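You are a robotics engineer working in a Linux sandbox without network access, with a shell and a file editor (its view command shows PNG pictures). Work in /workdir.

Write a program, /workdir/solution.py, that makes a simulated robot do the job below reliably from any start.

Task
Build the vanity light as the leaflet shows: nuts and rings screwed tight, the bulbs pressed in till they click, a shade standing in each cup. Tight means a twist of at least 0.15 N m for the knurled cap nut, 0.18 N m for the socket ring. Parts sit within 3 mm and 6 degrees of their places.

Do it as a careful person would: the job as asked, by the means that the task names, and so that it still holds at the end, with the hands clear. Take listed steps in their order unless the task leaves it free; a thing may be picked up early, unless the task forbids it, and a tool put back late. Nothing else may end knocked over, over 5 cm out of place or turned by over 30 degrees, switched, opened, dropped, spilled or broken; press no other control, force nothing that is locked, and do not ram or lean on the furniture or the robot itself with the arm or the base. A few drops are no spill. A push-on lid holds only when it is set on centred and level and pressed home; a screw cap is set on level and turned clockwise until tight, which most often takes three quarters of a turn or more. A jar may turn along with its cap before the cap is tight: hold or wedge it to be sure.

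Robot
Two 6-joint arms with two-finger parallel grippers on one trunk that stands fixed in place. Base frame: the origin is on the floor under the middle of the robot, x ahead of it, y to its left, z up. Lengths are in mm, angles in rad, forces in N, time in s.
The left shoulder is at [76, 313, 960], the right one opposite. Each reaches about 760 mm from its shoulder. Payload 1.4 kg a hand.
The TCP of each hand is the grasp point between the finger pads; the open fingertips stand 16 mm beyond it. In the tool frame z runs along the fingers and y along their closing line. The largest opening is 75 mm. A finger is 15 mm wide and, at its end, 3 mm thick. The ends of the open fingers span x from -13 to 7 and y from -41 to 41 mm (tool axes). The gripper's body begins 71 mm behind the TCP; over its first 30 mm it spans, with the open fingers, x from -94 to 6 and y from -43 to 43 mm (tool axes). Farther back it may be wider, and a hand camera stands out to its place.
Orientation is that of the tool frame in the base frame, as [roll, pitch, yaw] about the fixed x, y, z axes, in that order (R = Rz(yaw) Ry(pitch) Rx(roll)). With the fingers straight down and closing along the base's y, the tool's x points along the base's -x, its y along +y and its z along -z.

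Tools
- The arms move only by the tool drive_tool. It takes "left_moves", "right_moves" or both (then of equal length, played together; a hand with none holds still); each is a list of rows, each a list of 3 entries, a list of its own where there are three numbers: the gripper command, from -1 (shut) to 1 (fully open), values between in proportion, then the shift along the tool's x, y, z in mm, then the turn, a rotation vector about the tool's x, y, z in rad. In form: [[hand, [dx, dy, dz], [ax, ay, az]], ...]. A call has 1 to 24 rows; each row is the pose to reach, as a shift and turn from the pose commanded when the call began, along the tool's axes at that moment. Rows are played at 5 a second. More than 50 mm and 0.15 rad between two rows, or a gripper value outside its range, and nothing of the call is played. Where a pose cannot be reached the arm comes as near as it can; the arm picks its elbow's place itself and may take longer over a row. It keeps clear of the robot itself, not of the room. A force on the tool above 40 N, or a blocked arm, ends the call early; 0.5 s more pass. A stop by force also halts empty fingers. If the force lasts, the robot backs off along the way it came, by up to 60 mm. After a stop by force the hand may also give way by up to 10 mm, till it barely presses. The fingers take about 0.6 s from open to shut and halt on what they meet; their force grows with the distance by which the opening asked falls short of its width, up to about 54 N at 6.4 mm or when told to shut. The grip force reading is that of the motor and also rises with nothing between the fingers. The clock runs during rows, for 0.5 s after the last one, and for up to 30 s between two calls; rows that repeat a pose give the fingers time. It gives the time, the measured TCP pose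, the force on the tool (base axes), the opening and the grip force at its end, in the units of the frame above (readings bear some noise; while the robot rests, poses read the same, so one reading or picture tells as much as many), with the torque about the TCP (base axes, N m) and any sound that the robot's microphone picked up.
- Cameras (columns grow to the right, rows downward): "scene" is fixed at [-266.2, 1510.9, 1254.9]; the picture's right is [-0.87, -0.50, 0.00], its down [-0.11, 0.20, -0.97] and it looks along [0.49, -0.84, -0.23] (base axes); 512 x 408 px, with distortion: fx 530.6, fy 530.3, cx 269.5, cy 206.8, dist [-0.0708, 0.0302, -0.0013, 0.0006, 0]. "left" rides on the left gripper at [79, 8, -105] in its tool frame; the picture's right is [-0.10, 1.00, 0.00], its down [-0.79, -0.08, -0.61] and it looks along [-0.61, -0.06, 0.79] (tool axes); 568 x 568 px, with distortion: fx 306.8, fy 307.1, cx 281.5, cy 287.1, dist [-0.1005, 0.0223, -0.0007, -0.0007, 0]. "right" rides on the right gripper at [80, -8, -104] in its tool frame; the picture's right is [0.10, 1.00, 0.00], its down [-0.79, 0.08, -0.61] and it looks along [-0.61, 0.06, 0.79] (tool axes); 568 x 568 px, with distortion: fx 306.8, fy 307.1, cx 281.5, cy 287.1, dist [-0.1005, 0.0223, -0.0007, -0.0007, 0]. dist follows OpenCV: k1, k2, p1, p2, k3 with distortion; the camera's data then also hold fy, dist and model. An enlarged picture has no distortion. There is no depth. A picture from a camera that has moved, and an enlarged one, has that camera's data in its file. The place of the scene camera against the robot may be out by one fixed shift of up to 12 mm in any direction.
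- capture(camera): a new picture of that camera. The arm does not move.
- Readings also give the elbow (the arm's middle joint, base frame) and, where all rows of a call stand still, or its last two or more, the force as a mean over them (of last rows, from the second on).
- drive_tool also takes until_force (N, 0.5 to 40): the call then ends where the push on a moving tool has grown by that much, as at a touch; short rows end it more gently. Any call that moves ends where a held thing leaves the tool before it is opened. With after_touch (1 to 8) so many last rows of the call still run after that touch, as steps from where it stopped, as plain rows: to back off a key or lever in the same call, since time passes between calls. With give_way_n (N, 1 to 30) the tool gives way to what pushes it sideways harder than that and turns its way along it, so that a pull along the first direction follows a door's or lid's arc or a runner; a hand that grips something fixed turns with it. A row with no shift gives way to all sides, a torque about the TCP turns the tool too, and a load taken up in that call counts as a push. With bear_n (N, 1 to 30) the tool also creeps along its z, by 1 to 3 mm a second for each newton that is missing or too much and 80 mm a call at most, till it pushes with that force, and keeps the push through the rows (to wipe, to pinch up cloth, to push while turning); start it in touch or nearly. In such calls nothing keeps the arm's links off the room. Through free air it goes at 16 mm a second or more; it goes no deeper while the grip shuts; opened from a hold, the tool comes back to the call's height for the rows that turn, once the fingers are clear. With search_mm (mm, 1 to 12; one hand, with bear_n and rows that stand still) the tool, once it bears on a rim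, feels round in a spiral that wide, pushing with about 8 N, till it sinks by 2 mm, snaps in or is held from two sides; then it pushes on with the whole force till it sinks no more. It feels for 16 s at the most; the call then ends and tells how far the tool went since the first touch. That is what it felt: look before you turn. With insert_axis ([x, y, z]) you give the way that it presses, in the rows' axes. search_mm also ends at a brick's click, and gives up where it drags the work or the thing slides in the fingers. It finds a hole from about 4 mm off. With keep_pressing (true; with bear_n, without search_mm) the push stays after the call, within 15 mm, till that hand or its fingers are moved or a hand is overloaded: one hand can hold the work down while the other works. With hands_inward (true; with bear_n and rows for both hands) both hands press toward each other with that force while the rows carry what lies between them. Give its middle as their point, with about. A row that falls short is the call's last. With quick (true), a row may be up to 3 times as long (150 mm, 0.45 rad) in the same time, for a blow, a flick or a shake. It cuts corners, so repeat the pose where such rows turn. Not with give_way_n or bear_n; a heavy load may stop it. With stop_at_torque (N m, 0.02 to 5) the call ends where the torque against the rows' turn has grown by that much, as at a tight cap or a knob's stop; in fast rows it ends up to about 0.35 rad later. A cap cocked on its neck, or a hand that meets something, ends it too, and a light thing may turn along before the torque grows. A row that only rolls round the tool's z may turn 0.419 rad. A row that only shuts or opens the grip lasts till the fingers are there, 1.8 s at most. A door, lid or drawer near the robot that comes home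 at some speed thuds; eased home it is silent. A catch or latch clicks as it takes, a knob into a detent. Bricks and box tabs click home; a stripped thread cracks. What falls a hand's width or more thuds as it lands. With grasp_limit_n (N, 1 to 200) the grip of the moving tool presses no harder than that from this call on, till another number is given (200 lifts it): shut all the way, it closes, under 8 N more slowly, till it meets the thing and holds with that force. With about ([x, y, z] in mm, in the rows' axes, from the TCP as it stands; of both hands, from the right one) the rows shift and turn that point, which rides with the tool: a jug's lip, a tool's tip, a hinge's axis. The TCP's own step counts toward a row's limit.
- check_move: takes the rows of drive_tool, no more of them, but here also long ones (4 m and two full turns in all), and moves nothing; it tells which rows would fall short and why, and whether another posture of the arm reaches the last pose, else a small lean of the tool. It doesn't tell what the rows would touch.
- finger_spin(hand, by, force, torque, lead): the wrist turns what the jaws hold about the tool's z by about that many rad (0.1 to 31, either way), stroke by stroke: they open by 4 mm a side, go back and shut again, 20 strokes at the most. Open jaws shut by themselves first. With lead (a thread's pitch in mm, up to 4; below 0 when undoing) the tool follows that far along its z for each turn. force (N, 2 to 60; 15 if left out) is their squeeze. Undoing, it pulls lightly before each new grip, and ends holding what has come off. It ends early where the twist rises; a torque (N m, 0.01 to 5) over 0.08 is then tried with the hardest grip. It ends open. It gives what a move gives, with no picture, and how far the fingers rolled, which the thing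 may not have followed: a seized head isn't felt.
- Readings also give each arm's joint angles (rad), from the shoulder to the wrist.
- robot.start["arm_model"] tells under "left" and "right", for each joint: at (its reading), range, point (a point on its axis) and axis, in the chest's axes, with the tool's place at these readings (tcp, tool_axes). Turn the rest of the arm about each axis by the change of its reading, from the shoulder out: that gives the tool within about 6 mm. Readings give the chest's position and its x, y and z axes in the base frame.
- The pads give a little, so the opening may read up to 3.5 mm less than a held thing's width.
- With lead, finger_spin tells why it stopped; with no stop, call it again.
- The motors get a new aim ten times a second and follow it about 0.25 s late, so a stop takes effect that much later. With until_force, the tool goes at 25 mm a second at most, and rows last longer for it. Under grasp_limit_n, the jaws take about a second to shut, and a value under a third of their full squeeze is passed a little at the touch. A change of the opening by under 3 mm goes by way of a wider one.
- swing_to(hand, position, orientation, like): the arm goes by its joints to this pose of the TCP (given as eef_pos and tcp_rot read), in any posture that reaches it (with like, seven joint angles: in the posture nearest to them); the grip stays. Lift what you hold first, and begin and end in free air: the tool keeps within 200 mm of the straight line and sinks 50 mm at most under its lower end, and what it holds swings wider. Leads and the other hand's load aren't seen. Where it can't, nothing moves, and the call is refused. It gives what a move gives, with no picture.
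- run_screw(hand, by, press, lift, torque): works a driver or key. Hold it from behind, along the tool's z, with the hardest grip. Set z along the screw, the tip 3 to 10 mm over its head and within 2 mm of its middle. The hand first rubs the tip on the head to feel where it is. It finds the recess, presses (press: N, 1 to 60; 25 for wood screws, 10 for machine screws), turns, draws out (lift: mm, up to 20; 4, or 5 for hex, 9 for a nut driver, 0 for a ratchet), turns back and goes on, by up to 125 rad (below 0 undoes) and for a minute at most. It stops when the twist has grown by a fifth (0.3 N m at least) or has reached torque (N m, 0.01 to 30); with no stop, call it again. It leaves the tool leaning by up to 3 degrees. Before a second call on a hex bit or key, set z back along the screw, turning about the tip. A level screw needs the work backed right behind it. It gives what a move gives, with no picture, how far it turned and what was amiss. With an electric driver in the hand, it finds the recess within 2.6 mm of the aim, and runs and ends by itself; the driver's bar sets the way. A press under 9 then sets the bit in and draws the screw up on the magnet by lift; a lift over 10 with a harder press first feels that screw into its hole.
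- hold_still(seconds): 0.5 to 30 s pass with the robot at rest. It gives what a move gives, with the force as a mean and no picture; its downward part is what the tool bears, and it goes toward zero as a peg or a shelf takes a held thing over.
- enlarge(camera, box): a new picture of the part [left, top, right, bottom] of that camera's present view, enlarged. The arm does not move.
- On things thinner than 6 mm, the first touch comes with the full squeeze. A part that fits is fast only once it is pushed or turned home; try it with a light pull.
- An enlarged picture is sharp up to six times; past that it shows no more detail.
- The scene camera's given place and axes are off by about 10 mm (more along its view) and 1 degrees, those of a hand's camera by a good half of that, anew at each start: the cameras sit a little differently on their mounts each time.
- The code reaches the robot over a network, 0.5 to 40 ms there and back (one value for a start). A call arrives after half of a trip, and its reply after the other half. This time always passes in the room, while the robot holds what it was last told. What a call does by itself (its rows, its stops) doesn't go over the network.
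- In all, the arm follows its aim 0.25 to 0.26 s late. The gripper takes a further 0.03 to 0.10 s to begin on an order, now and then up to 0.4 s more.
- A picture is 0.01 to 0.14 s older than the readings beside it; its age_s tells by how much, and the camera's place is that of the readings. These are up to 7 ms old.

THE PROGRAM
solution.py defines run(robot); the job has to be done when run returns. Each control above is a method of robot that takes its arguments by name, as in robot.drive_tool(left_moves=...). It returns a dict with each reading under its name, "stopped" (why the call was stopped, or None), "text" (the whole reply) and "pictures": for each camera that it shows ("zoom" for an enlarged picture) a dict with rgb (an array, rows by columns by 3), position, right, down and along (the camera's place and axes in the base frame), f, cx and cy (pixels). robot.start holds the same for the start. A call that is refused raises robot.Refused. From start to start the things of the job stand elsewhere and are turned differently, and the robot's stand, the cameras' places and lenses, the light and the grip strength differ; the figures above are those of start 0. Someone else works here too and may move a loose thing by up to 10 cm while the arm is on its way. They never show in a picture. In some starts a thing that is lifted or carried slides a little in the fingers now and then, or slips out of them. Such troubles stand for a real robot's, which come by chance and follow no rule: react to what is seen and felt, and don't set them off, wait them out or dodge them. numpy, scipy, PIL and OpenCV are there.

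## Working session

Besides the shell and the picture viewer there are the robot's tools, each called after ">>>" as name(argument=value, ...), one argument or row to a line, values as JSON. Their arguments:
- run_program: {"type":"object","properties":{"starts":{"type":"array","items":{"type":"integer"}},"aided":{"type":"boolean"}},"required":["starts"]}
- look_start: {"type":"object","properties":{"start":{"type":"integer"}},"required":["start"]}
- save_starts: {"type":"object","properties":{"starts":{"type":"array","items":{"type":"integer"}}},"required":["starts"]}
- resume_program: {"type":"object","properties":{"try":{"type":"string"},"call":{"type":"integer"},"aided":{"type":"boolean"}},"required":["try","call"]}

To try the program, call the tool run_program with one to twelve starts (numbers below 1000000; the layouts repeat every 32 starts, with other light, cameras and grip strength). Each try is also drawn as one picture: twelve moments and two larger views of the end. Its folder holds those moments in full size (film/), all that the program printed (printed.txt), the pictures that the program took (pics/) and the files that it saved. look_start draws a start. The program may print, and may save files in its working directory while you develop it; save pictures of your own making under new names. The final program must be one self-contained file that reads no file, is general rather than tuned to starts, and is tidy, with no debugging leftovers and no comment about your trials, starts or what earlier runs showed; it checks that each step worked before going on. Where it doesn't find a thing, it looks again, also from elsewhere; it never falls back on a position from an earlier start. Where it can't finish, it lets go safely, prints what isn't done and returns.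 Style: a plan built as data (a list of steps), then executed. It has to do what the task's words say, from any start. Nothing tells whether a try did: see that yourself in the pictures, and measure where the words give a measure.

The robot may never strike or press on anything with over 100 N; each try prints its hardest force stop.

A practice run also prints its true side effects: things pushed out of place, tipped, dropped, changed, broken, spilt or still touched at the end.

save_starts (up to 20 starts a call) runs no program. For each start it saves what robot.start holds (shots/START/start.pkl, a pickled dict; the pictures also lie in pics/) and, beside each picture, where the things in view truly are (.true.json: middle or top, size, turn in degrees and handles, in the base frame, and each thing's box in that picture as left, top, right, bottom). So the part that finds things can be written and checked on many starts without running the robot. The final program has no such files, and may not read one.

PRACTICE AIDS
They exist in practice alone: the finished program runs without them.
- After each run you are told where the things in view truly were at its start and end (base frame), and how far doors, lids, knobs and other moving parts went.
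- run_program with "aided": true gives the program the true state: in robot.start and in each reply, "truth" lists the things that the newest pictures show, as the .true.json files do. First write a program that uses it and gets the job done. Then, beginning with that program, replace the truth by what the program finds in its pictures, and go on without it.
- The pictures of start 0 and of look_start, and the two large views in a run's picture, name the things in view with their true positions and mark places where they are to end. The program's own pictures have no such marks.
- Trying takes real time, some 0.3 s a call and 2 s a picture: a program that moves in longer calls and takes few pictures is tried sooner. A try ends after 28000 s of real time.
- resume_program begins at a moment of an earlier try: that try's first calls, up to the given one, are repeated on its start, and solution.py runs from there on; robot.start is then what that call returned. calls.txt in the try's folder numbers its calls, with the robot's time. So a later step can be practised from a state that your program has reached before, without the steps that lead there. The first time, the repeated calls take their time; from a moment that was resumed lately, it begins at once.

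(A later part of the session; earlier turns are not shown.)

>>> run_program(
  starts=[0,3,6,8,14,15],
  aided=true,
)

```text
start 0: the program ran to its end; ended at 592 s after 311 calls; force stops 0; side effects: none; picture: runs/027_start0/film.png
truly, at the start (base frame, mm): cover bar middle [380.0, 45.0, 744.0], turned -90.0 degrees; stem sleeve middle [364.0, 270.0, 750.0], turned -100.0 degrees; shade cup middle [435.0, 274.0, 748.0], turned -89.0 degrees; opal shade middle [520.0, -196.0, 782.0], turned -145.0 degrees; stem sleeve middle [461.0, 131.0, 750.0], turned -12.0 degrees; shade cup middle [561.0, 300.0, 748.0], turned 107.0 degrees; opal shade middle [383.0, -212.0, 782.0], turned 157.0 degrees; stem sleeve middle [522.0, 231.0, 750.0], turned 3.0 degrees; shade cup middle [727.0, 310.0, 748.0], turned -179.0 degrees; opal shade middle [490.0, -286.0, 782.0], turned 73.0 degrees; knurled cap nut middle [447.0, 49.0, 749.0], turned -113.0 degrees; knurled cap nut middle [394.0, -282.0, 749.0], turned -144.0 degrees; socket ring middle [608.0, -263.0, 753.0], turned 114.0 degrees; capsule bulb middle [548.0, -29.0, 766.0], turned -46.0 degrees; socket ring middle [487.0, -93.0, 753.0], turned -99.0 degrees; capsule bulb middle [474.0, -24.0, 766.0], turned 168.0 degrees
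truly, at the end (base frame, mm): cover bar middle [323.0, -30.0, 744.0], turned -90.0 degrees; stem sleeve middle [364.0, 270.0, 750.0], turned -100.0 degrees; shade cup middle [435.0, 274.0, 748.0], turned -89.0 degrees; opal shade middle [520.0, -196.0, 782.0], turned -145.0 degrees; stem sleeve middle [461.0, 131.0, 750.0], turned -12.0 degrees; shade cup middle [561.0, 300.0, 748.0], turned 107.0 degrees; opal shade middle [383.0, -212.0, 782.0], turned 157.0 degrees; stem sleeve middle [522.0, 231.0, 750.0], turned 3.0 degrees; shade cup middle [727.0, 310.0, 748.0], turned -179.0 degrees; opal shade middle [490.0, -286.0, 782.0], turned 73.0 degrees; knurled cap nut middle [447.0, 49.0, 749.0], turned -113.0 degrees; knurled cap nut middle [394.0, -282.0, 749.0], turned -144.0 degrees; socket ring middle [608.0, -263.0, 753.0], turned 114.0 degrees; capsule bulb middle [548.0, -29.0, 766.0], turned -46.0 degrees; socket ring middle [487.0, -93.0, 753.0], turned -99.0 degrees; capsule bulb middle [474.0, -24.0, 766.0], turned 168.0 degrees
put on the bar at +0 mm: the bar is stuck on its way down
put on the bar at +0 mm: the left hand lost its hold
put on the bar at +0 mm: the left arm has no clear way
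put on the bar at +0 mm: the bar is stuck on its way down
END False 591.5 cpu 71

start 3: the program ran to its end; ended at 492 s after 223 calls; force stops 0; side effects: none; picture: runs/027_start3/film.png
truly, at the start (base frame, mm): cover bar middle [368.0, 14.0, 744.0], turned -87.0 degrees; stem sleeve middle [503.0, 117.0, 750.0], turned 64.0 degrees; shade cup middle [401.0, 312.0, 748.0], turned -80.0 degrees; opal shade middle [368.0, -206.0, 782.0], turned -130.0 degrees; stem sleeve middle [442.0, 121.0, 750.0], turned 5.0 degrees; shade cup middle [506.0, 192.0, 748.0], turned -146.0 degrees; opal shade middle [473.0, -256.0, 782.0], turned 137.0 degrees; stem sleeve middle [555.0, 266.0, 750.0], turned 162.0 degrees; shade cup middle [685.0, 299.0, 748.0], turned -140.0 degrees; opal shade middle [587.0, -258.0, 782.0], turned 42.0 degrees; knurled cap nut middle [530.0, -20.0, 749.0], turned 139.0 degrees; knurled cap nut middle [671.0, -292.0, 749.0], turned -147.0 degrees; socket ring middle [443.0, -62.0, 753.0], turned -29.0 degrees; capsule bulb middle [632.0, -77.0, 766.0], turned -83.0 degrees; socket ring middle [546.0, -177.0, 753.0], turned 168.0 degrees; capsule bulb middle [430.0, -188.0, 766.0], turned 149.0 degrees
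truly, at the end (base frame, mm): cover bar middle [368.0, 14.0, 744.0], turned -87.0 degrees; stem sleeve middle [503.0, 117.0, 750.0], turned 64.0 degrees; shade cup middle [401.0, 312.0, 748.0], turned -80.0 degrees; opal shade middle [368.0, -206.0, 782.0], turned -130.0 degrees; stem sleeve middle [442.0, 121.0, 750.0], turned 5.0 degrees; shade cup middle [506.0, 192.0, 748.0], turned -146.0 degrees; opal shade middle [473.0, -256.0, 782.0], turned 137.0 degrees; stem sleeve middle [555.0, 266.0, 750.0], turned 162.0 degrees; shade cup middle [685.0, 299.0, 748.0], turned -140.0 degrees; opal shade middle [587.0, -258.0, 782.0], turned 42.0 degrees; knurled cap nut middle [530.0, -20.0, 749.0], turned 139.0 degrees; socket ring middle [443.0, -62.0, 753.0], turned -29.0 degrees; capsule bulb middle [632.0, -77.0, 766.0], turned -83.0 degrees; socket ring middle [546.0, -177.0, 753.0], turned 168.0 degrees; capsule bulb middle [430.0, -188.0, 766.0], turned 149.0 degrees; socket ring middle [445.0, 32.0, 753.0], turned -101.0 degrees
make room: the bulb is not where it should be
make room: the bulb is not where it should be
make room: the bulb is not where it should be
make room: the bulb is not where it should be
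END False 492.2 cpu 177

start 6: the program ran to its end; ended at 2329 s after 1026 calls; force stops 0; side effects: none; picture: runs/027_start6/film.png
truly, at the start (base frame, mm): cover bar middle [320.0, 18.0, 744.0], turned -92.0 degrees; stem sleeve middle [421.0, 198.0, 750.0], turned 55.0 degrees; shade cup middle [411.0, 294.0, 748.0], turned -81.0 degrees; opal shade middle [334.0, -223.0, 782.0], turned -55.0 degrees; stem sleeve middle [279.0, 282.0, 750.0], turned 109.0 degrees; shade cup middle [689.0, 299.0, 748.0], turned 118.0 degrees; opal shade middle [485.0, -270.0, 782.0], turned -76.0 degrees; stem sleeve middle [486.0, 0.0, 750.0], turned 26.0 degrees; shade cup middle [590.0, 293.0, 748.0], turned -81.0 degrees; opal shade middle [567.0, -254.0, 782.0], turned 15.0 degrees; knurled cap nut middle [402.0, 108.0, 749.0], turned -177.0 degrees; knurled cap nut middle [407.0, -251.0, 749.0], turned -170.0 degrees; socket ring middle [425.0, -204.0, 753.0], turned 2.0 degrees; capsule bulb middle [507.0, 233.0, 766.0], turned 138.0 degrees; socket ring middle [454.0, -105.0, 753.0], turned 84.0 degrees; capsule bulb middle [326.0, 241.0, 766.0], turned -7.0 degrees
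truly, at the end (base frame, mm): cover bar middle [539.0, 20.0, 774.0], turned -90.0 degrees; stem sleeve middle [539.0, 130.0, 789.0], turned 45.0 degrees; shade cup middle [539.0, 130.0, 807.0], turned -97.0 degrees; opal shade middle [334.0, -223.0, 782.0], turned -55.0 degrees; stem sleeve middle [539.0, 20.0, 789.0], turned 79.0 degrees; shade cup middle [540.0, 19.0, 807.0], turned 92.0 degrees; opal shade middle [485.0, -270.0, 782.0], turned -76.0 degrees; stem sleeve middle [540.0, -90.0, 789.0], turned 46.0 degrees; shade cup middle [540.0, -89.0, 807.0], turned -86.0 degrees; opal shade middle [567.0, -254.0, 782.0], turned 15.0 degrees; knurled cap nut middle [540.0, 75.0, 788.0], turned -178.0 degrees; knurled cap nut middle [540.0, -35.0, 788.0], turned 116.0 degrees; socket ring middle [556.0, -100.0, 830.0], turned -59.0 degrees; capsule bulb middle [507.0, 233.0, 766.0], turned 138.0 degrees; socket ring middle [540.0, 20.0, 816.0], turned 76.0 degrees; capsule bulb middle [326.0, 241.0, 766.0], turned -7.0 degrees
put on the cup at +110 mm: the left hand lost its hold
put on the ring at +110 mm: the right hand lost its hold
put on the ring at +110 mm: the ring is not where it should be
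put on the ring at +110 mm: no ring is in sight
put on the ring at +110 mm: no ring is in sight
END False 2329.3 cpu 254

start 8: the program ran to its end; ended at 1446 s after 619 calls; force stops 0; side effects: none; picture: runs/027_start8/film.png
truly, at the start (base frame, mm): cover bar middle [319.0, -30.0, 744.0], turned -86.0 degrees; stem sleeve middle [511.0, 263.0, 750.0], turned 60.0 degrees; shade cup middle [330.0, 230.0, 748.0], turned 49.0 degrees; opal shade middle [455.0, -335.0, 782.0], turned -35.0 degrees; stem sleeve middle [405.0, 131.0, 750.0], turned -62.0 degrees; shade cup middle [425.0, 254.0, 748.0], turned -152.0 degrees; opal shade middle [308.0, -327.0, 782.0], turned 154.0 degrees; stem sleeve middle [409.0, 69.0, 750.0], turned -72.0 degrees; shade cup middle [636.0, 227.0, 748.0], turned -55.0 degrees; opal shade middle [587.0, -340.0, 782.0], turned -130.0 degrees; knurled cap nut middle [462.0, 185.0, 749.0], turned -70.0 degrees; knurled cap nut middle [386.0, -256.0, 749.0], turned -162.0 degrees; socket ring middle [381.0, -318.0, 753.0], turned -40.0 degrees; capsule bulb middle [475.0, 72.0, 748.0], turned 157.0 degrees; socket ring middle [304.0, -256.0, 753.0], turned 33.0 degrees; capsule bulb middle [449.0, -141.0, 766.0], turned -162.0 degrees
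truly, at the end (base frame, mm): 
put on the nut at -55 mm: the nut is not where it should be
put on the sleeve at -110 mm: the left hand lost its hold
put on the sleeve at -110 mm: the sleeve is stuck on its way down
put on the sleeve at -110 mm: the sleeve is stuck on its way down
put on the sleeve at -110 mm: the sleeve is stuck on its way down
END False 1445.9 cpu 135

start 14: the program ran to its end; ended at 531 s after 276 calls; force stops 0; side effects: none; picture: runs/027_start14/film.png
truly, at the start (base frame, mm): cover bar middle [424.0, -3.0, 744.0], turned -90.0 degrees; stem sleeve middle [566.0, 180.0, 750.0], turned 12.0 degrees; shade cup middle [414.0, 260.0, 748.0], turned 41.0 degrees; opal shade middle [544.0, -197.0, 782.0], turned -22.0 degrees; stem sleeve middle [492.0, -124.0, 750.0], turned -36.0 degrees; shade cup middle [633.0, 252.0, 748.0], turned 169.0 degrees; opal shade middle [770.0, -302.0, 782.0], turned 87.0 degrees; stem sleeve middle [496.0, 73.0, 750.0], turned -99.0 degrees; shade cup middle [741.0, 241.0, 748.0], turned 120.0 degrees; opal shade middle [635.0, -258.0, 782.0], turned -13.0 degrees; knurled cap nut middle [490.0, 293.0, 749.0], turned -106.0 degrees; knurled cap nut middle [480.0, -260.0, 749.0], turned -109.0 degrees; socket ring middle [571.0, -333.0, 753.0], turned 11.0 degrees; capsule bulb middle [497.0, -49.0, 766.0], turned 142.0 degrees; socket ring middle [537.0, -279.0, 753.0], turned -13.0 degrees; capsule bulb middle [444.0, -329.0, 766.0], turned 115.0 degrees
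truly, at the end (base frame, mm): cover bar middle [577.0, -45.0, 754.0], turned -90.0 degrees; stem sleeve middle [566.0, 180.0, 750.0], turned 12.0 degrees; shade cup middle [414.0, 260.0, 748.0], turned 41.0 degrees; opal shade middle [479.0, -191.0, 765.0], turned -89.0 degrees; stem sleeve middle [492.0, -124.0, 750.0], turned -36.0 degrees; shade cup middle [633.0, 252.0, 748.0], turned 169.0 degrees; opal shade middle [770.0, -302.0, 782.0], turned 87.0 degrees; stem sleeve middle [496.0, 73.0, 750.0], turned -99.0 degrees; shade cup middle [741.0, 241.0, 748.0], turned 120.0 degrees; opal shade middle [635.0, -258.0, 782.0], turned -13.0 degrees; knurled cap nut middle [490.0, 293.0, 749.0], turned -106.0 degrees; knurled cap nut middle [480.0, -260.0, 749.0], turned -109.0 degrees; socket ring middle [571.0, -333.0, 753.0], turned 11.0 degrees; capsule bulb middle [497.0, -49.0, 766.0], turned 142.0 degrees; socket ring middle [537.0, -279.0, 753.0], turned -13.0 degrees; capsule bulb middle [444.0, -329.0, 766.0], turned 115.0 degrees
put on the bar at +0 mm: the bar is stuck on its way down
put on the bar at +0 mm: the bar is stuck on its way down
put on the bar at +0 mm: the bar is stuck on its way down
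put on the bar at +0 mm: the right hand lost its hold
END False 531.4 cpu 57

start 15: the program ran to its end; ended at 1967 s after 815 calls; force stops 0; side effects: none; picture: runs/027_start15/film.png
truly, at the start (base frame, mm): cover bar middle [323.0, 12.0, 744.0], turned -88.0 degrees; stem sleeve middle [421.0, 192.0, 750.0], turned 56.0 degrees; shade cup middle [322.0, 254.0, 748.0], turned 137.0 degrees; opal shade middle [485.0, -241.0, 782.0], turned 134.0 degrees; stem sleeve middle [395.0, 119.0, 750.0], turned 47.0 degrees; shade cup middle [424.0, 292.0, 748.0], turned -137.0 degrees; opal shade middle [599.0, -268.0, 782.0], turned -93.0 degrees; stem sleeve middle [498.0, 224.0, 750.0], turned 78.0 degrees; shade cup middle [621.0, 295.0, 748.0], turned -74.0 degrees; opal shade middle [569.0, -194.0, 782.0], turned -95.0 degrees; knurled cap nut middle [686.0, 300.0, 749.0], turned 71.0 degrees; knurled cap nut middle [539.0, -318.0, 749.0], turned 133.0 degrees; socket ring middle [417.0, -140.0, 753.0], turned 107.0 degrees; capsule bulb middle [490.0, -46.0, 754.0], turned 93.0 degrees; socket ring middle [304.0, -237.0, 753.0], turned 37.0 degrees; capsule bulb middle [457.0, 143.0, 766.0], turned 133.0 degrees
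truly, at the end (base frame, mm): cover bar middle [539.0, 20.0, 774.0], turned -90.0 degrees; stem sleeve middle [540.0, 20.0, 789.0], turned 31.0 degrees; shade cup middle [540.0, -91.0, 807.0], turned 96.0 degrees; opal shade middle [538.0, -91.0, 845.0], turned 155.0 degrees; stem sleeve middle [539.0, -90.0, 789.0], turned 22.0 degrees; shade cup middle [541.0, 130.0, 807.0], turned 175.0 degrees; opal shade middle [542.0, 131.0, 845.0], turned -74.0 degrees; stem sleeve middle [539.0, 130.0, 789.0], turned 77.0 degrees; shade cup middle [539.0, 21.0, 807.0], turned -104.0 degrees; opal shade middle [539.0, 19.0, 845.0], turned -74.0 degrees; knurled cap nut middle [540.0, 75.0, 788.0], turned 34.0 degrees; knurled cap nut middle [540.0, -35.0, 788.0], turned 109.0 degrees; socket ring middle [540.0, 130.0, 816.0], turned 121.0 degrees; capsule bulb middle [540.0, 20.0, 848.0], turned 86.0 degrees; socket ring middle [540.0, 20.0, 816.0], turned 54.0 degrees; capsule bulb middle [540.0, 130.0, 848.0], turned 91.0 degrees
put on the bulb at +0 mm: the bulb does not sit in its place
END True 1966.7 cpu 166
```

```bash
cd /workdir; W=220 dev/lg 27 0 0 130 ' see |CHECKP' | grep -v ' mv . [0-9]* at .*w 7[45]' | head -120
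```

```text
 0 0.0 take_stock 
 0 0.0 find_base 
 40 61.3 >> missing [] 
 40 61.3 scene ['base(585,15,740)' 'bar(374,42,740)' 'shade(513,-199,740)' 'shade(376,-214,740)' 'cup(557,296,739)' 'shade(482,-289,740)' 'cup(431,271,739)' 'cup(724,305,739)' 'sleeve(456,127,739)' 'ring(513,151,739)' 's
 40 61.3 STEP 0 make room
 40 61.3 STEP 1 put on the bar at +0 mm
 40 61.3 fetch bar 0.0
 40 61.3 >> choice left 13.30 -0.00 [-1 0 18.5] 
 40 61.3 pick left bar(374,42,740) 
 42 91.8 mv l 16 at [375 39 891] asked [-1285 653 -352 -130 87 -293] err [-6 2 -8 -5 -1 -2] [0.5 -4.2 0.8] lag [2 19 -11 -10 12 -9] F [-4.4 4.1 -0.8] w 71.90
 42 91.8 check_around left 
 44 93.9 mv l 4 at [373 41 798] asked [4 104 202 -296 1 4] err [-4 1 1 -1 2 3] [-1.2 -0.9 -0.5] lag [9 20 12 -14 9 8] F [-0.2 -0.2 1.6] w 71.90
 46 96.0 mv l 5 at [377 40 764] asked [6 60 42 -116 5 0] err [-5 -1 2 -6 1 -0] [-0.4 -2.1 -0.1] lag [9 22 11 -9 10 0] F [-0.4 0.9 1.5] w 71.90
 49 101.0 mv l 3 at [375 44 760] asked [0 17 0 0 0 0] err [0 -5 0 -0 -1 -0] [0.6 -0.7 1.8] lag [-0 26 -3 0 1 0] F [-2.0 2.1 1.6] w 71.90
 50 101.9 >> grasp [1.25 -0.88 0.07 -0.02 -0.33 -0.03] 
 51 103.4 grip l (0 50) 55.40 53.90
 52 105.2 mv l 4 at [374 47 799] asked [1 -75 -39 114 0 -1] err [2 -1 -1 8 1 -6] [0.2 1.7 1.1] lag [2 -34 -22 13 4 -5] F [-0.2 0.0 -4.4] w 55.40
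 53 105.2 set_down left 
 54 107.5 mv l 4 at [318 -30 787] asked [-202 94 -112 4 -4 205] err [-5 -0 -11 14 -5 -0] [-2.1 -1.9 2.5] lag [0 12 -13 7 -2 11] F [-4.3 5.6 -1.2] w 55.40
 57 109.7 mv l 4 at [321 -31 763] asked [3 30 37 -86 0 3] err [0 1 5 -9 0 3] [-0 0.2 -1.8] lag [4 11 3 -1 4 8] F [-0.1 -1.1 0.0] w 55.40
 58 111.0 mv l 3 at [319 -29 761] asked [0 13 0 0 0 0] err [-2 -7 0 3 1 0] [-0.2 -0.8 2.9] lag [2 19 -7 3 3 -0] F [-1.7 3.0 0.7] w 55.40
 60 113.0 let_go left 40.0
 62 115.9 mv l 4 at [317 -28 801] asked [1 -70 -43 113 0 -1] err [1 3 -11 11 -1 -6] [0.6 -0.2 1.2] lag [4 -30 -8 4 1 -5] F [-0.6 -0.9 -2.3] w 71.50
 62 115.9 >> choice left 6.22 22.92 [-4.04 -2.65 7.11] 
 62 115.9 pick left bar(318,-30,740) 
 63 118.3 mv l 7 at [302 -27 893] asked [-77 -620 680 -616 112 -26] err [2 -3 -8 7 -1 -0] [1.2 -0.7 3 ] lag [-7 -24 21 -22 12 -11] F [3.3 -3.7 0.4] w 71.50
 63 118.3 check_around left 
 65 120.5 mv l 5 at [299 -24 782] asked [-4 249 172 -417 2 1] err [1 6 2 2 -1 5] [-1.3 2.1 -3.1] lag [-5 15 11 -17 12 6] F [0.4 -0.1 1.5] w 71.50
 67 122.6 mv l 5 at [314 -33 753] asked [30 119 -27 -117 -10 -32] err [-7 3 -5 1 2 1] [-1.6 -2.7 -0.1] lag [12 18 -14 -16 -13 -12] F [-2.5 2.2 2.7] w 71.50
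 70 127.6 mv l 3 at [314 -27 748] asked [0 12 0 0 0 0] err [-2 -0 0 -0 -0 0] [-0.6 -0.4 -0 ] lag [2 21 -3 0 0 -0] F [-0.7 2.1 3.2] w 71.50
 70 127.6 >> grasp [1.54 -0.18 -0.03 -0.27 -0.18 -0.06] 
 71 129.1 grip l (0 50) 53.80 54.10
 72 130.8 mv l 4 at [300 -26 786] asked [-37 -135 19 120 19 31] err [-0 -3 -2 8 3 4] [0 0.6 1 ] lag [-4 -33 9 -10 15 4] F [3.7 -3.0 -4.9] w 53.80
 74 134.5 mv l 13 at [585 24 860] asked [536 481 -1180 698 -281 -472] err [7 -4 -3 9 0 -5] [1.6 4.1 2.5] lag [-3 12 8 -44 -10 -9] F [-0.6 0.5 0.2] w 53.80
 75 134.5 enter left 
 76 136.8 mv l 6 at [582 21 845] asked [-25 -86 260 -278 52 -5] err [3 6 -5 7 -3 -2] [0.2 1.6 -2.4] lag [-8 -46 9 -45 17 -12] F [9.1 -3.6 -2.7] w 53.80
 79 145.9 >> dragged 1 [1.03 1.94 -12.53 -0.01 -5.92 0.39] [0.1 -1.5 0.6] 
 80 148.8 >> righted [0.14 0.62 -8.36 0.34 -0.27 -0.07] 
 81 148.8 >> entered [-0.85 1.11 -9.95 0.94 0.05 0.02] [0.13 -0.87 -0.48] TRUE [-1 1] foot 79 tilt 1 yaw -90 BEL [-0.8 1.1] 81.4
 81 148.8 lower left 
 81 148.8 >> lowered 0.00 [-1.11 -0.86 51.65] TRUE [-1 1] foot 79 tilt 1 yaw -90 BEL [-0.8 1.1] 81.4
 82 151.9 >> lowered 0.00 [0.63 -0.39 39.4 ] TRUE [0 -1] foot 68 tilt 1 yaw -90 BEL [-0.4 -0.6] 69.2
 83 154.9 >> lowered 0.00 [0.26 -0.39 25.04] TRUE [0 0] foot 53 tilt 1 yaw -90 BEL [-0.4 -0.2] 54.8
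 84 157.8 >> lowered 0.00 [0.73 0.3 21.48] TRUE [0 -1] foot 50 tilt 1 yaw -90 BEL [0.3 -0.7] 51.3
 85 159.6 mv l 3 at [584 21 803] asked [1 -5 -18 31 1 1] err [1 1 7 -10 2 3] [0.3 0.7 -2.2] lag [4 -41 -34 5 11 6] F [0.0 -0.1 -4.1] w 53.80
 86 162.6 >> lowered 0.00 [1.14 0.67 21.82] TRUE [1 -1] foot 50 tilt 1 yaw -90 BEL [0.6 -1.1] 51.6
 87 164.3 mv l 3 at [584 20 805] asked [1 -6 -18 34 0 -1] err [0 2 -2 -0 -0 -3] [0.5 0 -0.5] lag [4 -42 -25 -5 1 -11] F [-0.7 0.6 -4.1] w 53.80
 88 167.3 >> lowered 0.00 [0.64 0 21.59] TRUE [0 0] foot 50 tilt 1 yaw -90 BEL [-0 -0.6] 51.4
 89 169.0 mv l 3 at [584 21 803] asked [1 -5 -17 29 -0 -1] err [1 1 10 -13 0 -4] [0.5 0.7 -2.2] lag [3 -41 -37 8 1 -10] F [-1.2 0.4 -4.6] w 53.80
 90 172.0 >> lowered 0.00 [0.87 0.51 21.55] TRUE [1 0] foot 50 tilt 1 yaw -90 BEL [0.5 -0.9] 51.4
 91 173.7 mv l 3 at [584 20 803] asked [1 -6 -18 32 0 1] err [-1 1 5 -9 1 1] [0 -0.2 -1.7] lag [5 -41 -32 3 0 7] F [-0.6 0.0 -4.3] w 53.80
 92 176.7 >> lowered 0.00 [1.12 0.86 21.9 ] TRUE [1 0] foot 50 tilt 1 yaw -90 BEL [0.8 -1.1] 51.7
 93 178.5 mv l 3 at [584 20 804] asked [1 -6 -18 34 -1 -1] err [0 2 2 -5 -1 0] [0.1 0 -1.4] lag [4 -42 -29 -0 -9 -14] F [-0.9 0.5 -4.3] w 53.80
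 94 181.4 >> lowered 0.00 [0.74 0.29 21.9 ] TRUE [0 0] foot 50 tilt 1 yaw -90 BEL [0.3 -0.7] 51.7
 95 183.2 mv l 3 at [584 19 803] asked [0 -3 -24 37 1 -3] err [-2 -1 14 -20 3 -2] [0.1 -0.8 -2.1] lag [2 -39 -41 15 9 -12] F [-0.7 0.4 -5.5] w 53.80
 96 186.1 >> lowered 0.00 [0.81 1.08 21.97] TRUE [1 0] foot 50 tilt 1 yaw -90 BEL [1.1 -0.8] 51.8
 97 187.9 mv l 3 at [584 20 804] asked [1 -7 -17 33 -2 -1] err [1 2 1 -4 -1 -5] [0.7 0.3 -1.1] lag [3 -42 -28 -1 -9 -9] F [-0.4 -0.8 -5.0] w 53.80
 98 190.8 >> lowered 0.00 [1.02 0.35 21.69] TRUE [0 0] foot 50 tilt 1 yaw -90 BEL [0.3 -1 ] 51.5
 99 192.6 mv l 3 at [584 20 804] asked [1 -6 -16 30 2 -1] err [1 2 1 -4 3 -2] [0.9 0.5 -0.8] lag [4 -42 -27 -1 9 -12] F [-2.2 -0.1 -5.3] w 53.40
 100 195.6 >> lowered 0.00 [0.86 1.03 21.78] TRUE [1 0] foot 50 tilt 1 yaw -90 BEL [1 -0.8] 51.6
 101 197.3 mv l 3 at [584 20 803] asked [1 -8 -14 31 -2 -1] err [1 3 4 -9 -2 1] [0.4 0.1 -2.4] lag [4 -43 -31 4 -8 -14] F [0.8 -0.2 -4.6] w 53.40
 102 200.3 TROUBLE in lower the bar is stuck on its way down
 102 200.3 PRINT put on the bar at +0 mm: the bar is stuck on its way down
 102 200.3 withdraw left
 103 205.1 mv l 19 at [537 45 979] asked [2 -49 -707 917 -1 -1] err [1 42 -77 41 -2 -3] [1.1 -0.1 -1.8] lag [3 -81 51 -39 -8 -10] F [1.6 -1.7 -4.3] w 53.40
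 103 205.1 set_down left
 104 209.3 mv l 14 at [315 -31 774] asked [-499 -475 1822 -1524 266 428] err [-9 -0 -2 -4 -4 1] [-2.5 -4.1 0.9] lag [13 12 -23 1 -1 -15] F [-3.2 2.4 -0.3] w 53.40
 107 211.5 mv l 4 at [316 -28 753] asked [10 63 16 -93 8 -0] err [-3 -1 9 -2 -3 2] [-2.9 1.5 -1.5] lag [7 13 -1 -32 20 -5] F [-0.6 -0.7 0.7] w 53.40
 109 216.4 mv l 3 at [316 -29 748] asked [0 20 0 0 0 0] err [-3 -3 0 -2 2 -3] [-0.2 -1.2 1.2] lag [3 15 -9 -17 4 -0] F [0.1 0.3 1.1] w 53.40
 109 216.4 let_go left 40.0
 111 219.3 mv l 4 at [299 -27 785] asked [-38 -138 23 119 21 32] err [2 -5 7 -0 -3 2] [-0.7 1.8 -0 ] lag [-7 -22 6 15 14 9] F [2.0 -2.8 -1.9] w 71.90
 112 224.1 mv l 19 at [299 450 1025] asked [1589 -426 -591 1423 -206 114] err [1 -11 -6 7 3 5] [-1.4 -0.2 4.5] lag [3 -16 -13 8 -14 6] F [0.1 -0.3 -2.4] w 71.90
 112 224.1 withdraw right
 113 224.8 grip r (88.8,) 74.80 0.00
 113 224.8 take_stock 
```

View /workdir/runs/027_start15/film.png

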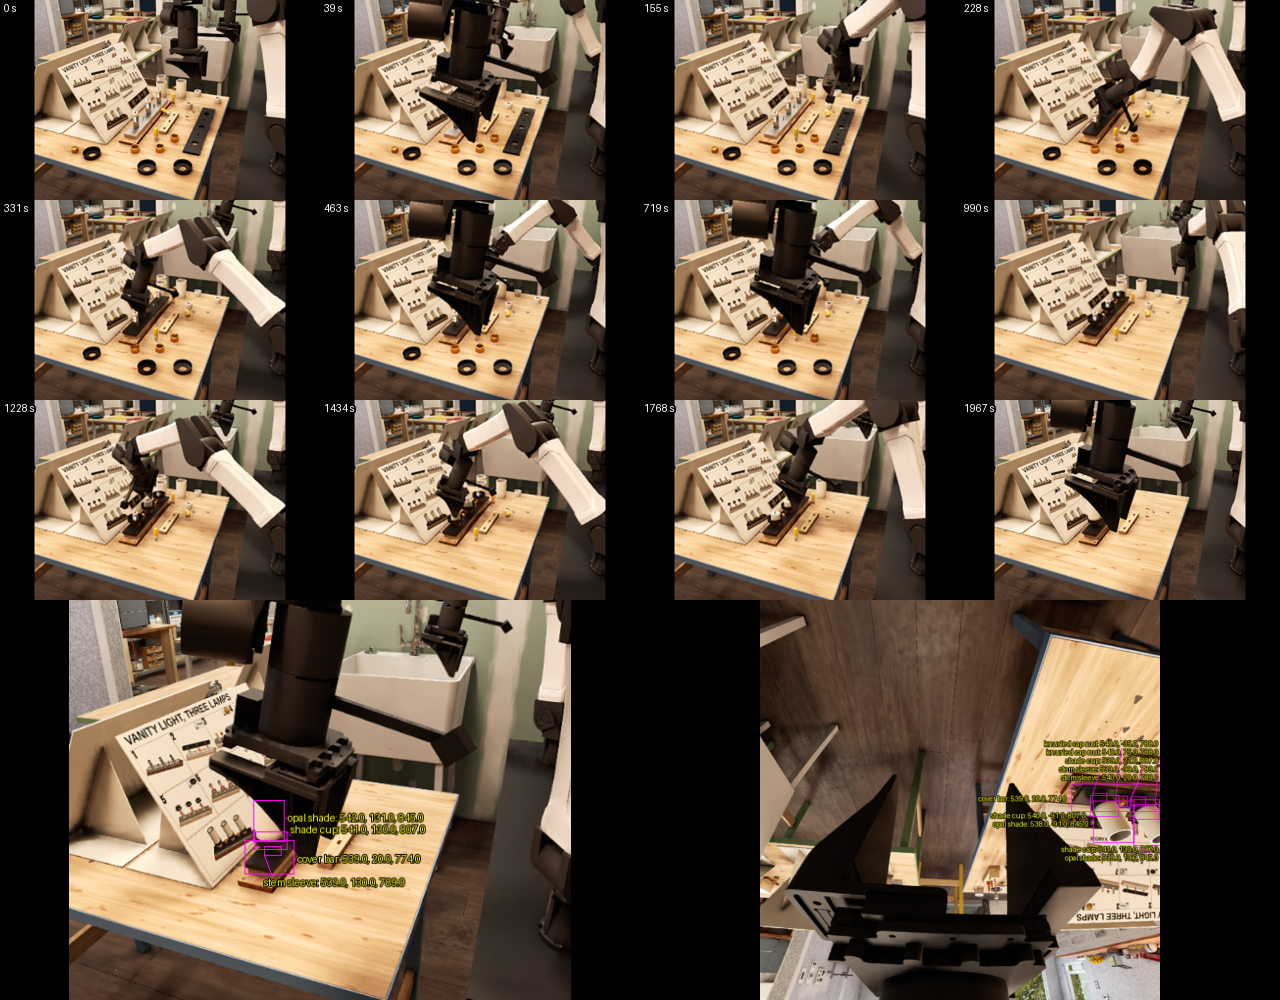

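```bash
cd /workdir; W=200 dev/lg 27 14 40 300 ' see |CHECKP| mv | grip ' | awk '!/lowered/ || (n++%4==0)' | head -90
```

```text
 40 59.5 >> missing [] 
 40 59.5 scene ['base(639,-32,739)' 'bar(423,-5,740)' 'shade(544,-198,739)' 'shade(635,-260,739)' 'shade(770,-304,739)' 'cup(632,250,740)' 'cup(413,258,740)' 'cup(740,238,740)' 'sleeve(495,70,740)' 's
 40 59.5 STEP 0 make room
 40 59.5 STEP 1 put on the bar at +0 mm
 40 59.5 fetch bar 0.0
 40 59.5 >> choice left 16.64 11.46 [-2.57 0 19.57] 
 40 59.5 pick left bar(423,-5,740) 
 42 88.6 check_around left 
 48 94.0 >> grasp [1.04 0.61 -0.7 0.28 -0.27 0.16] 
 51 97.2 set_down left 
 56 102.7 let_go left 40.0
 58 105.5 >> choice right 9.44 34.38 [25.34 -2.3 6.87] 
 58 105.5 pick right bar(373,42,739) 
 60 114.3 check_around right 
 67 123.1 >> grasp [0.29 0.09 0.63 0.5 -0.45 0 ] 
 72 129.9 enter right 
 76 141.2 >> dragged 1 [0.35 0.64 -14.04 0.22 -5.88 0.08] [-2.1 1.4 -0.1] 
 77 144.1 >> righted [1.82 -1.14 -7.68 -0.81 -0.82 -0.41] 
 78 144.1 >> entered [-0.2 -0.48 -8.96 -1.25 -0.5 -0.37] [0.07 0.94 -0.33] TRUE [0 -1] foot 79 tilt 1 yaw -90 BEL [-0.2 -0.4] 82.4
 78 144.1 lower right 
 78 144.1 >> lowered 0.00 [0.48 -0.19 52.64] TRUE [0 -1] foot 79 tilt 1 yaw -90 BEL [-0.2 -0.4] 82.4
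 83 157.5 >> lowered 0.00 [-0.77 0.82 21.44] TRUE [1 0] foot 51 tilt 0 yaw -90 BEL [0.8 0.8] 51.2
 91 176.0 >> lowered 0.00 [-1.11 1 21.39] TRUE [1 -1] foot 52 tilt 0 yaw -90 BEL [1 1.1] 51.2
 99 194.4 TROUBLE in lower the bar is stuck on its way down
 99 194.4 PRINT put on the bar at +0 mm: the bar is stuck on its way down
 99 194.4 withdraw right
 100 199.2 set_down right
 105 206.4 let_go right 40.0
 108 213.8 withdraw left
 109 214.6 take_stock 
 146 270.5 >> missing [] 
 146 270.5 scene ['base(639,-31,739)' 'shade(544,-197,739)' 'shade(634,-259,739)' 'shade(769,-303,739)' 'cup(632,251,740)' 'cup(412,259,740)' 'cup(740,240,740)' 'sleeve(495,71,740)' 'sleeve(491,-124,7
 146 270.5 fetch bar 0.0
 146 270.5 >> choice right 9.57 34.38 [25.34 -2.3 6.87] 
 146 270.5 pick right bar(375,43,739) 
 147 278.1 check_around right 
 154 287.1 >> grasp [0.85 0.52 0.97 0.18 -0.22 -0.02] 
 159 293.8 enter right 
 163 305.2 >> dragged 1 [-0.07 -0.11 -10.5 -0.25 -6.2 -0.02] [-3.2 -0.9 1.4] 
 164 308.1 >> righted [0.4 -0.89 -10.22 -1.01 -0.24 -0.32] 
 165 308.1 >> entered [-0.46 -0.7 -10.45 -0.84 -0.21 -0.17] [0.07 0.94 -0.33] TRUE [-1 -1] foot 79 tilt 1 yaw -90 BEL [-0.4 -0.6] 80.9
 165 308.1 lower right 
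 165 308.1 >> lowered 0.00 [0.69 -0.45 51.15] TRUE [-1 -1] foot 79 tilt 1 yaw -90 BEL [-0.4 -0.6] 80.9
 170 321.7 >> lowered 0.00 [-1.11 0.54 21.68] TRUE [1 -1] foot 51 tilt 1 yaw -90 BEL [0.6 1.1] 51.5
 178 339.7 >> lowered 0.00 [-1.24 0.36 21.47] TRUE [1 -1] foot 51 tilt 0 yaw -90 BEL [0.4 1.2] 51.3
 186 358.1 TROUBLE in lower the bar is stuck on its way down
 186 358.1 PRINT put on the bar at +0 mm: the bar is stuck on its way down
 186 358.1 withdraw right
 187 362.8 set_down right
 192 369.9 let_go right 40.0
 195 377.4 withdraw left
 196 378.1 take_stock 
 233 434.6 >> missing [] 
 233 434.6 scene ['base(639,-31,739)' 'shade(543,-197,739)' 'shade(634,-259,739)' 'shade(769,-303,739)' 'cup(631,251,740)' 'cup(412,259,740)' 'cup(739,240,739)' 'sleeve(495,71,740)' 'sleeve(491,-124,7
 233 434.6 fetch bar 0.0
 233 434.6 >> choice right 9.60 34.38 [25.34 -2.3 6.87] 
 233 434.6 pick right bar(375,43,739) 
 234 442.1 check_around right 
 241 450.9 >> grasp [0.55 0.03 0.18 0.28 -0.25 0.07] 
 246 457.7 enter right 
 250 468.8 >> dragged 1 [-0.36 0.97 -10.7 0.22 -6 -0.01] [-2.6 -0.9 1.9] 
 251 471.8 >> righted [1.48 -0.54 -8.26 -0.87 -0.63 -0.4 ] 
 252 471.8 >> entered [0.01 0.07 -8.53 -1.09 -0.14 -0.37] [0.07 0.94 -0.33] TRUE [0 -1] foot 80 tilt 1 yaw -90 BEL [0.1 0.2] 82.9
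 252 471.8 lower right 
 252 471.8 >> lowered 0.00 [-0.07 0.02 53.07] TRUE [0 -1] foot 80 tilt 1 yaw -90 BEL [0.1 0.2] 82.9
 256 483.6 >> lowered 0.00 [-1.42 0.97 20.82] TRUE [1 1] foot 51 tilt 1 yaw -90 BEL [1 1.4] 50.6
 264 501.8 >> lowered 0.00 [-1.49 0.33 21.09] TRUE [1 -1] foot 50 tilt 2 yaw -90 BEL [0.4 1.4] 50.9
 272 519.9 TROUBLE in lower the bar is stuck on its way down
 272 519.9 PRINT put on the bar at +0 mm: the bar is stuck on its way down
 272 519.9 withdraw right
 273 524.3 TEXT drive_tool stopped in row 20 (right hand): the held thing left the tool; the commanded pose is now the measured one heard: thud | stopped in row 20 (right hand): the held thing left th
 273 524.3 TROUBLE in follow the right hand lost its hold
 273 524.3 PRINT put on the bar at +0 mm: the right hand lost its hold
 273 524.3 withdraw left
 274 525.0 withdraw right
 276 531.4 PRINT END False 531.40 cpu 57
```

```bash
cd /workdir; W=200 dev/lg 27 8 40 700 'CHECKP| mv | grip |back|turned|tighten| see ' | awk '!/lowered/ || (n++%3==0)' | head -150
```

```text
 40 61.5 >> missing [] 
 40 61.5 scene ['base(527,-31,740)' 'bar(306,-30,739)' 'shade(572,-341,740)' 'shade(441,-336,740)' 'shade(294,-328,740)' 'cup(624,225,739)' 'cup(412,252,739)' 'cup(317,229,739)' 'sleeve(396,67,739)' '
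 40 61.5 STEP 0 make room
 40 61.5 STEP 1 put on the bar at +0 mm
 40 61.5 fetch bar 0.0
 40 61.5 >> choice right 2.82 34.38 [25.34 -0 19.66] 
 40 61.5 pick right bar(306,-30,739) 
 41 94.4 check_around right 
 48 103.3 >> grasp [-0.25 0.97 1.31 -0.14 -0.23 0.4 ] 
 53 109.0 enter right 
 57 120.2 >> dragged 1 [-2.88 -2.84 -0.07 -0.13 -5.5 -0.39] [-3.2 -2.1 5.3] 
 58 123.1 >> righted [0.12 -1.36 -8.23 -0.97 -0.78 -0.11] 
 59 123.1 >> entered [-0.84 -1.29 -8.89 -0.85 -0.63 -0.11] [-0.05 0.94 -0.33] TRUE [-1 -1] foot 80 tilt 1 yaw -90 BEL [-0.8 -1.2] 82.5
 59 123.1 lower right 
 59 123.1 >> lowered 0.00 [1.29 -0.83 52.71] TRUE [-1 -1] foot 80 tilt 1 yaw -90 BEL [-0.8 -1.2] 82.5
 62 132.0 >> lowered 0.00 [-0.2 -0.91 1.99] TRUE [-1 -1] foot 32 tilt 0 yaw -90 BEL [-0.9 0.2] 31.8
 62 132.0 let_go right 73.600000000
 64 135.4 check_seat right bar(526,-30,769) 
 65 135.4 >> seat [0.44 -0.9 -0.31] TRUE [-1 -1] foot 30 tilt 0 yaw -90 BEL [-0.9 -0.4] 29.5
 65 135.4 STEP 2 put on the nut at -55 mm
 65 135.4 fetch nut -55.0
 65 135.4 >> choice left 0.50 34.38 [-4.09 3.43 20.16] 
 65 135.4 pick left nut(448,183,739) 
 67 143.4 check_around left 
 70 145.5 TROUBLE in pick the nut is not where it should be
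 70 145.5 PRINT put on the nut at -55 mm: the nut is not where it should be
 70 145.5 withdraw left
 73 151.9 withdraw right
 74 153.2 take_stock 
 111 212.2 >> missing [] 
 111 212.2 scene ['base(526,-30,740)' 'bar(525,-31,769)' 'shade(572,-341,740)' 'shade(441,-336,740)' 'shade(293,-328,740)' 'cup(622,226,739)' 'cup(410,253,739)' 'cup(315,229,739)' 'sleeve(395,68,739)'
 111 212.2 fetch nut -55.0
 111 212.2 >> choice left 1.25 34.38 [-4.09 3.43 20.16] 
 111 212.2 pick left nut(468,122,739) 
 113 225.4 check_around left 
 124 237.9 >> grasp [-1.75 0.23 -2.17 0.13 0.59 -0.02] 
 130 243.5 enter left 
 134 255.5 >> dragged 1 [4.11 1.87 -6.83 -2.99 -10.95 0.4 ] [-2.2 -0.6 5.7] 
 135 258.4 >> righted [1.98 1.6 -5.5 1.06 0.21 -0.2 ] 
 136 258.4 >> entered [1.25 0.07 -6.6 1.02 0.26 -0.4 ] [0.93 -0.23 -0.29] TRUE [0 55] foot 45 tilt 0 yaw -47 BEL [1.3 54.9] 42.9
 136 258.4 lower left 
 136 258.4 let_go left 16.5
 138 261.2 check_seat left nut(526,24,784) 
 139 261.2 >> seat [0.23 -0.06 -0.18] TRUE [0 55] foot 45 tilt 0 yaw -47 BEL [0.3 55.1] 44.8
 139 261.2 STEP 3 screw tight the nut at -55 mm
 141 263.5 >> start [0.02 0.33 43.5 ] TRUE [0 55] foot 45 tilt 0 yaw -47 BEL [0.4 55 ] 43.5
 143 269.1 >> stroke left 1.60 0.04 [-0.35 0 -0.94] 
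 199 498.9 TEXT drive_tool stopped in row 12 (left hand): the held thing left the tool; the commanded pose is now the measured one stopped in row 12 (left hand): the held thing left the tool; the comm
 206 510.3 check_seat left nut(526,24,778) 
 207 510.3 >> seat [-0.05 -0.16 -0.57] TRUE [0 55] foot 39 tilt 0 yaw -57 BEL [-0.2 55.1] 38.1
 207 510.3 STEP 4 put on the nut at +55 mm
 207 510.3 fetch nut 55.0
 207 510.3 >> choice right 0.96 25.78 [-0.76 -4.31 20.45] 
 207 510.3 pick right nut(373,-254,739) 
 209 518.9 check_around right 
 217 528.8 >> grasp [1.55 0.45 1.68 -0.14 -0.94 -0.52] 
 224 537.7 enter right 
 228 549.8 >> dragged 1 [0.03 1.16 -5.66 2.74 -9.69 0.22] [-2.1 -2.3 2.8] 
 229 552.7 >> righted [1.63 -0.7 -6.9 -0.81 0.01 -0.36] 
 230 552.7 >> entered [1.45 0.28 -6.63 -0.79 0.32 -0.25] [0.87 0.22 -0.44] TRUE [0 -55] foot 45 tilt 0 yaw 120 BEL [1.7 -54.6] 42.9
 230 552.7 lower right 
 230 552.7 let_go right 16.5
 232 555.5 check_seat right nut(528,-84,785) 
 233 555.5 >> seat [-0.04 0.2 -0.61] TRUE [0 -55] foot 45 tilt 0 yaw 120 BEL [0.3 -54.9] 44.4
 233 555.5 STEP 5 screw tight the nut at +55 mm
 236 561.3 >> start [-0.06 0.08 44.94] TRUE [0 -55] foot 45 tilt 0 yaw 120 BEL [0.3 -55 ] 44.9
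 238 567.0 >> stroke right 1.92 0.05 [-0.35 0 -0.94] 
 292 793.0 check_seat right nut(528,-84,778) 
 293 793.0 >> seat [0.09 -0.04 0.03] TRUE [0 -55] foot 39 tilt 0 yaw 108 BEL [0.1 -55.1] 38.7
 293 793.0 STEP 6 put on the sleeve at +0 mm
 293 793.0 fetch sleeve 0.0
 293 793.0 >> choice right 0.27 34.38 [-3.43 -4.09 20.66] 
 293 793.0 pick right sleeve(393,131,739) 
 295 798.2 check_around right 
 304 809.3 >> grasp [-0.82 0.62 -0.83 -0.25 0.03 -0.05] 
 311 816.7 enter right 
 315 828.6 >> dragged 1 [0.22 2.67 -12.39 4.52 -6.16 0.78] [-1.8 -1.8 2.6] 
 316 831.5 >> righted [0.06 1.39 -9.82 0 1.13 -0.09] 
 317 831.5 >> entered [0.18 1.43 -9.84 -0.03 1.04 -0.09] [0.79 0.53 -0.3 ] TRUE [0 -1] foot 83 tilt 1 yaw -82 BEL [0.5 1.4] 81.6
 317 831.5 lower right 
 317 831.5 >> lowered 0.00 [-0.3 1.41 42.86] TRUE [0 -1] foot 83 tilt 1 yaw -82 BEL [0.5 1.4] 81.6
 320 840.4 >> lowered 0.00 [-0.07 1.22 1.34] TRUE [0 0] foot 42 tilt 2 yaw -82 BEL [0.4 1.1] 40.0
 320 840.4 let_go right 64.7
 322 843.6 check_seat right sleeve(529,-28,778) 
 323 843.6 >> seat [-0.46 -0.71 -0.01] TRUE [0 0] foot 39 tilt 0 yaw -86 BEL [-0.6 -0.5] 38.7
 323 843.6 STEP 7 put on the sleeve at -110 mm
 323 843.6 fetch sleeve -110.0
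 323 843.6 >> choice left 0.28 34.38 [-5.26 0.93 20.66] 
 323 843.6 pick left sleeve(498,264,739) 
 325 851.5 check_around left 
 334 867.2 >> grasp [4.48 4.06 1.07 1.2 11.31 -6.3 ] 
 338 873.5 TEXT drive_tool stopped in row 10 (left hand): the held thing left the tool; the commanded pose is now the measured one stopped in row 10 (left hand): the held thing left the tool; the comm
 338 873.5 TROUBLE in follow the left hand lost its hold
 338 873.5 PRINT put on the sleeve at -110 mm: the left hand lost its hold
 338 873.5 withdraw left
 341 879.9 withdraw right
 342 880.8 take_stock 
 379 939.9 >> missing [] 
 379 939.9 scene ['base(527,-29,740)' 'bar(526,-29,769)' 'sleeve(526,-29,778)' 'nut(527,-84,778)' 'nut(527,25,778)' 'shade(574,-339,740)' 'shade(443,-335,740)' 'shade(295,-328,740)' 'cup(622,228,739)'
 379 939.9 fetch sleeve -110.0
 379 939.9 >> choice left 2.31 60.16 [-7.32 1.29 17.53] 
 379 939.9 pick left sleeve(379,160,754) 
 381 962.4 check_around left 
 393 981.2 >> grasp [-5.51 3.45 -1.19 0.93 1.19 0.9 ] 
 399 989.5 enter left 
 403 1000.9 >> dragged 1 [1.18 -0.9 -11.76 -6.34 -7.67 0.29] [-2.6 0.8 4.4] 
 404 1003.9 >> righted [-0.23 -1.29 -16.37 -0.19 0.65 -0.26] 
 405 1003.9 >> entered [-0.04 -0.27 -15.7 0.78 1.68 -0.21] [0.7 -0.69 0.18] TRUE [0 110] foot 74 tilt 177 yaw 86 BEL [0 109.6] 75.7
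 405 1003.9 lower left 
 407 1009.8 >> lowered 0.00 [1.71 -0.89 26.88] TRUE [1 110] foot 66 tilt 180 yaw 87 BEL [0.6 108.5] 65.6
 410 1018.5 >> lowered 0.00 [1.28 -1.31 7.15] TRUE [0 110] foot 47 tilt 180 yaw 87 BEL [0 108.3] 45.8
 415 1030.3 >> lowered 0.00 [1.54 -0.6 8.01] TRUE [1 110] foot 47 tilt 180 yaw 87 BEL [0.7 108.8] 46.7
 421 1043.6 >> lowered 0.00 [1.47 -0.83 5.54] TRUE [1 110] foot 45 tilt 179 yaw 87 BEL [0.5 108.6] 44.2
 423 1048.0 TROUBLE in lower the sleeve is stuck on its way down
 423 1048.0 PRINT put on the sleeve at -110 mm: the sleeve is stuck on its way down
 423 1048.0 withdraw left
 424 1050.6 set_down left
 430 1064.4 let_go left 40.0
 433 1070.8 withdraw right
 434 1071.6 take_stock 
 471 1129.8 >> missing [] 
 471 1129.8 scene ['base(525,-28,740)' 'bar(524,-28,769)' 'sleeve(524,-28,778)' 'nut(525,-83,778)' 'nut(524,26,778)' 'shade(572,-338,740)' 'shade(440,-334,740)' 'shade(292,-327,740)' 'cup(620,229,739)
 471 1129.8 fetch sleeve -110.0
 471 1129.8 >> choice left 1.06 60.16 [-7.44 0 17.53] 
 471 1129.8 pick left sleeve(294,80,754) 
 473 1151.2 check_around left 
 484 1168.9 >> grasp [-5.7 2.91 0.59 1.4 3.42 -3.94] 
 490 1177.3 enter left 
 494 1188.7 >> dragged 1 [-0.08 -1.19 -9.68 -6.62 -7.17 0.3 ] [-2.1 1.6 4.2] 
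 495 1191.6 >> righted [0.15 -1.56 -15.91 -0.04 0.37 0.07] 
 496 1191.6 >> entered [0.11 -0.58 -14.63 0.96 1.48 0.1 ] [0.68 -0.71 0.19] TRUE [0 110] foot 74 tilt 175 yaw 122 BEL [0.2 109.3] 76.8
 496 1191.6 lower left 
 498 1197.5 >> lowered 0.00 [1.09 0.57 25.16] TRUE [0 110] foot 63 tilt 177 yaw 122 BEL [0.9 109.8] 63.9
 501 1206.3 >> lowered 0.00 [0.61 -0.42 5.34] TRUE [0 110] foot 44 tilt 178 yaw 122 BEL [-0.1 109.3] 44.0
 506 1218.2 >> lowered 0.00 [1.37 -0.47 9.23] TRUE [0 110] foot 47 tilt 177 yaw 122 BEL [0.4 108.8] 47.9
 511 1230.0 >> lowered 0.00 [1.62 -1.14 4.68] TRUE [0 110] foot 42 tilt 177 yaw 122 BEL [0.3 108.1] 43.4
 513 1234.4 TROUBLE in lower the sleeve is stuck on its way down
 513 1234.4 PRINT put on the sleeve at -110 mm: the sleeve is stuck on its way down
 513 1234.4 withdraw left
 514 1236.9 set_down left
 521 1251.8 let_go left 40.0
 524 1258.2 withdraw right
 525 1258.9 take_stock 
 562 1317.2 >> missing [] 
 562 1317.2 scene ['base(524,-28,740)' 'bar(523,-28,769)' 'sleeve(523,-28,778)' 'nut(524,-83,778)' 'nut(523,26,778)' 'shade(571,-338,740)' 'shade(439,-334,740)' 'shade(291,-326,740)' 'cup(619,229,739)
 562 1317.2 fetch sleeve -110.0
 562 1317.2 >> choice left 0.79 51.57 [-6.89 0 18.93] 
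 562 1317.2 pick left sleeve(286,86,754) 
 564 1327.4 check_around left 
 575 1345.0 >> grasp [-4.84 3.69 -1.66 1.04 3.16 -4.65] 
```

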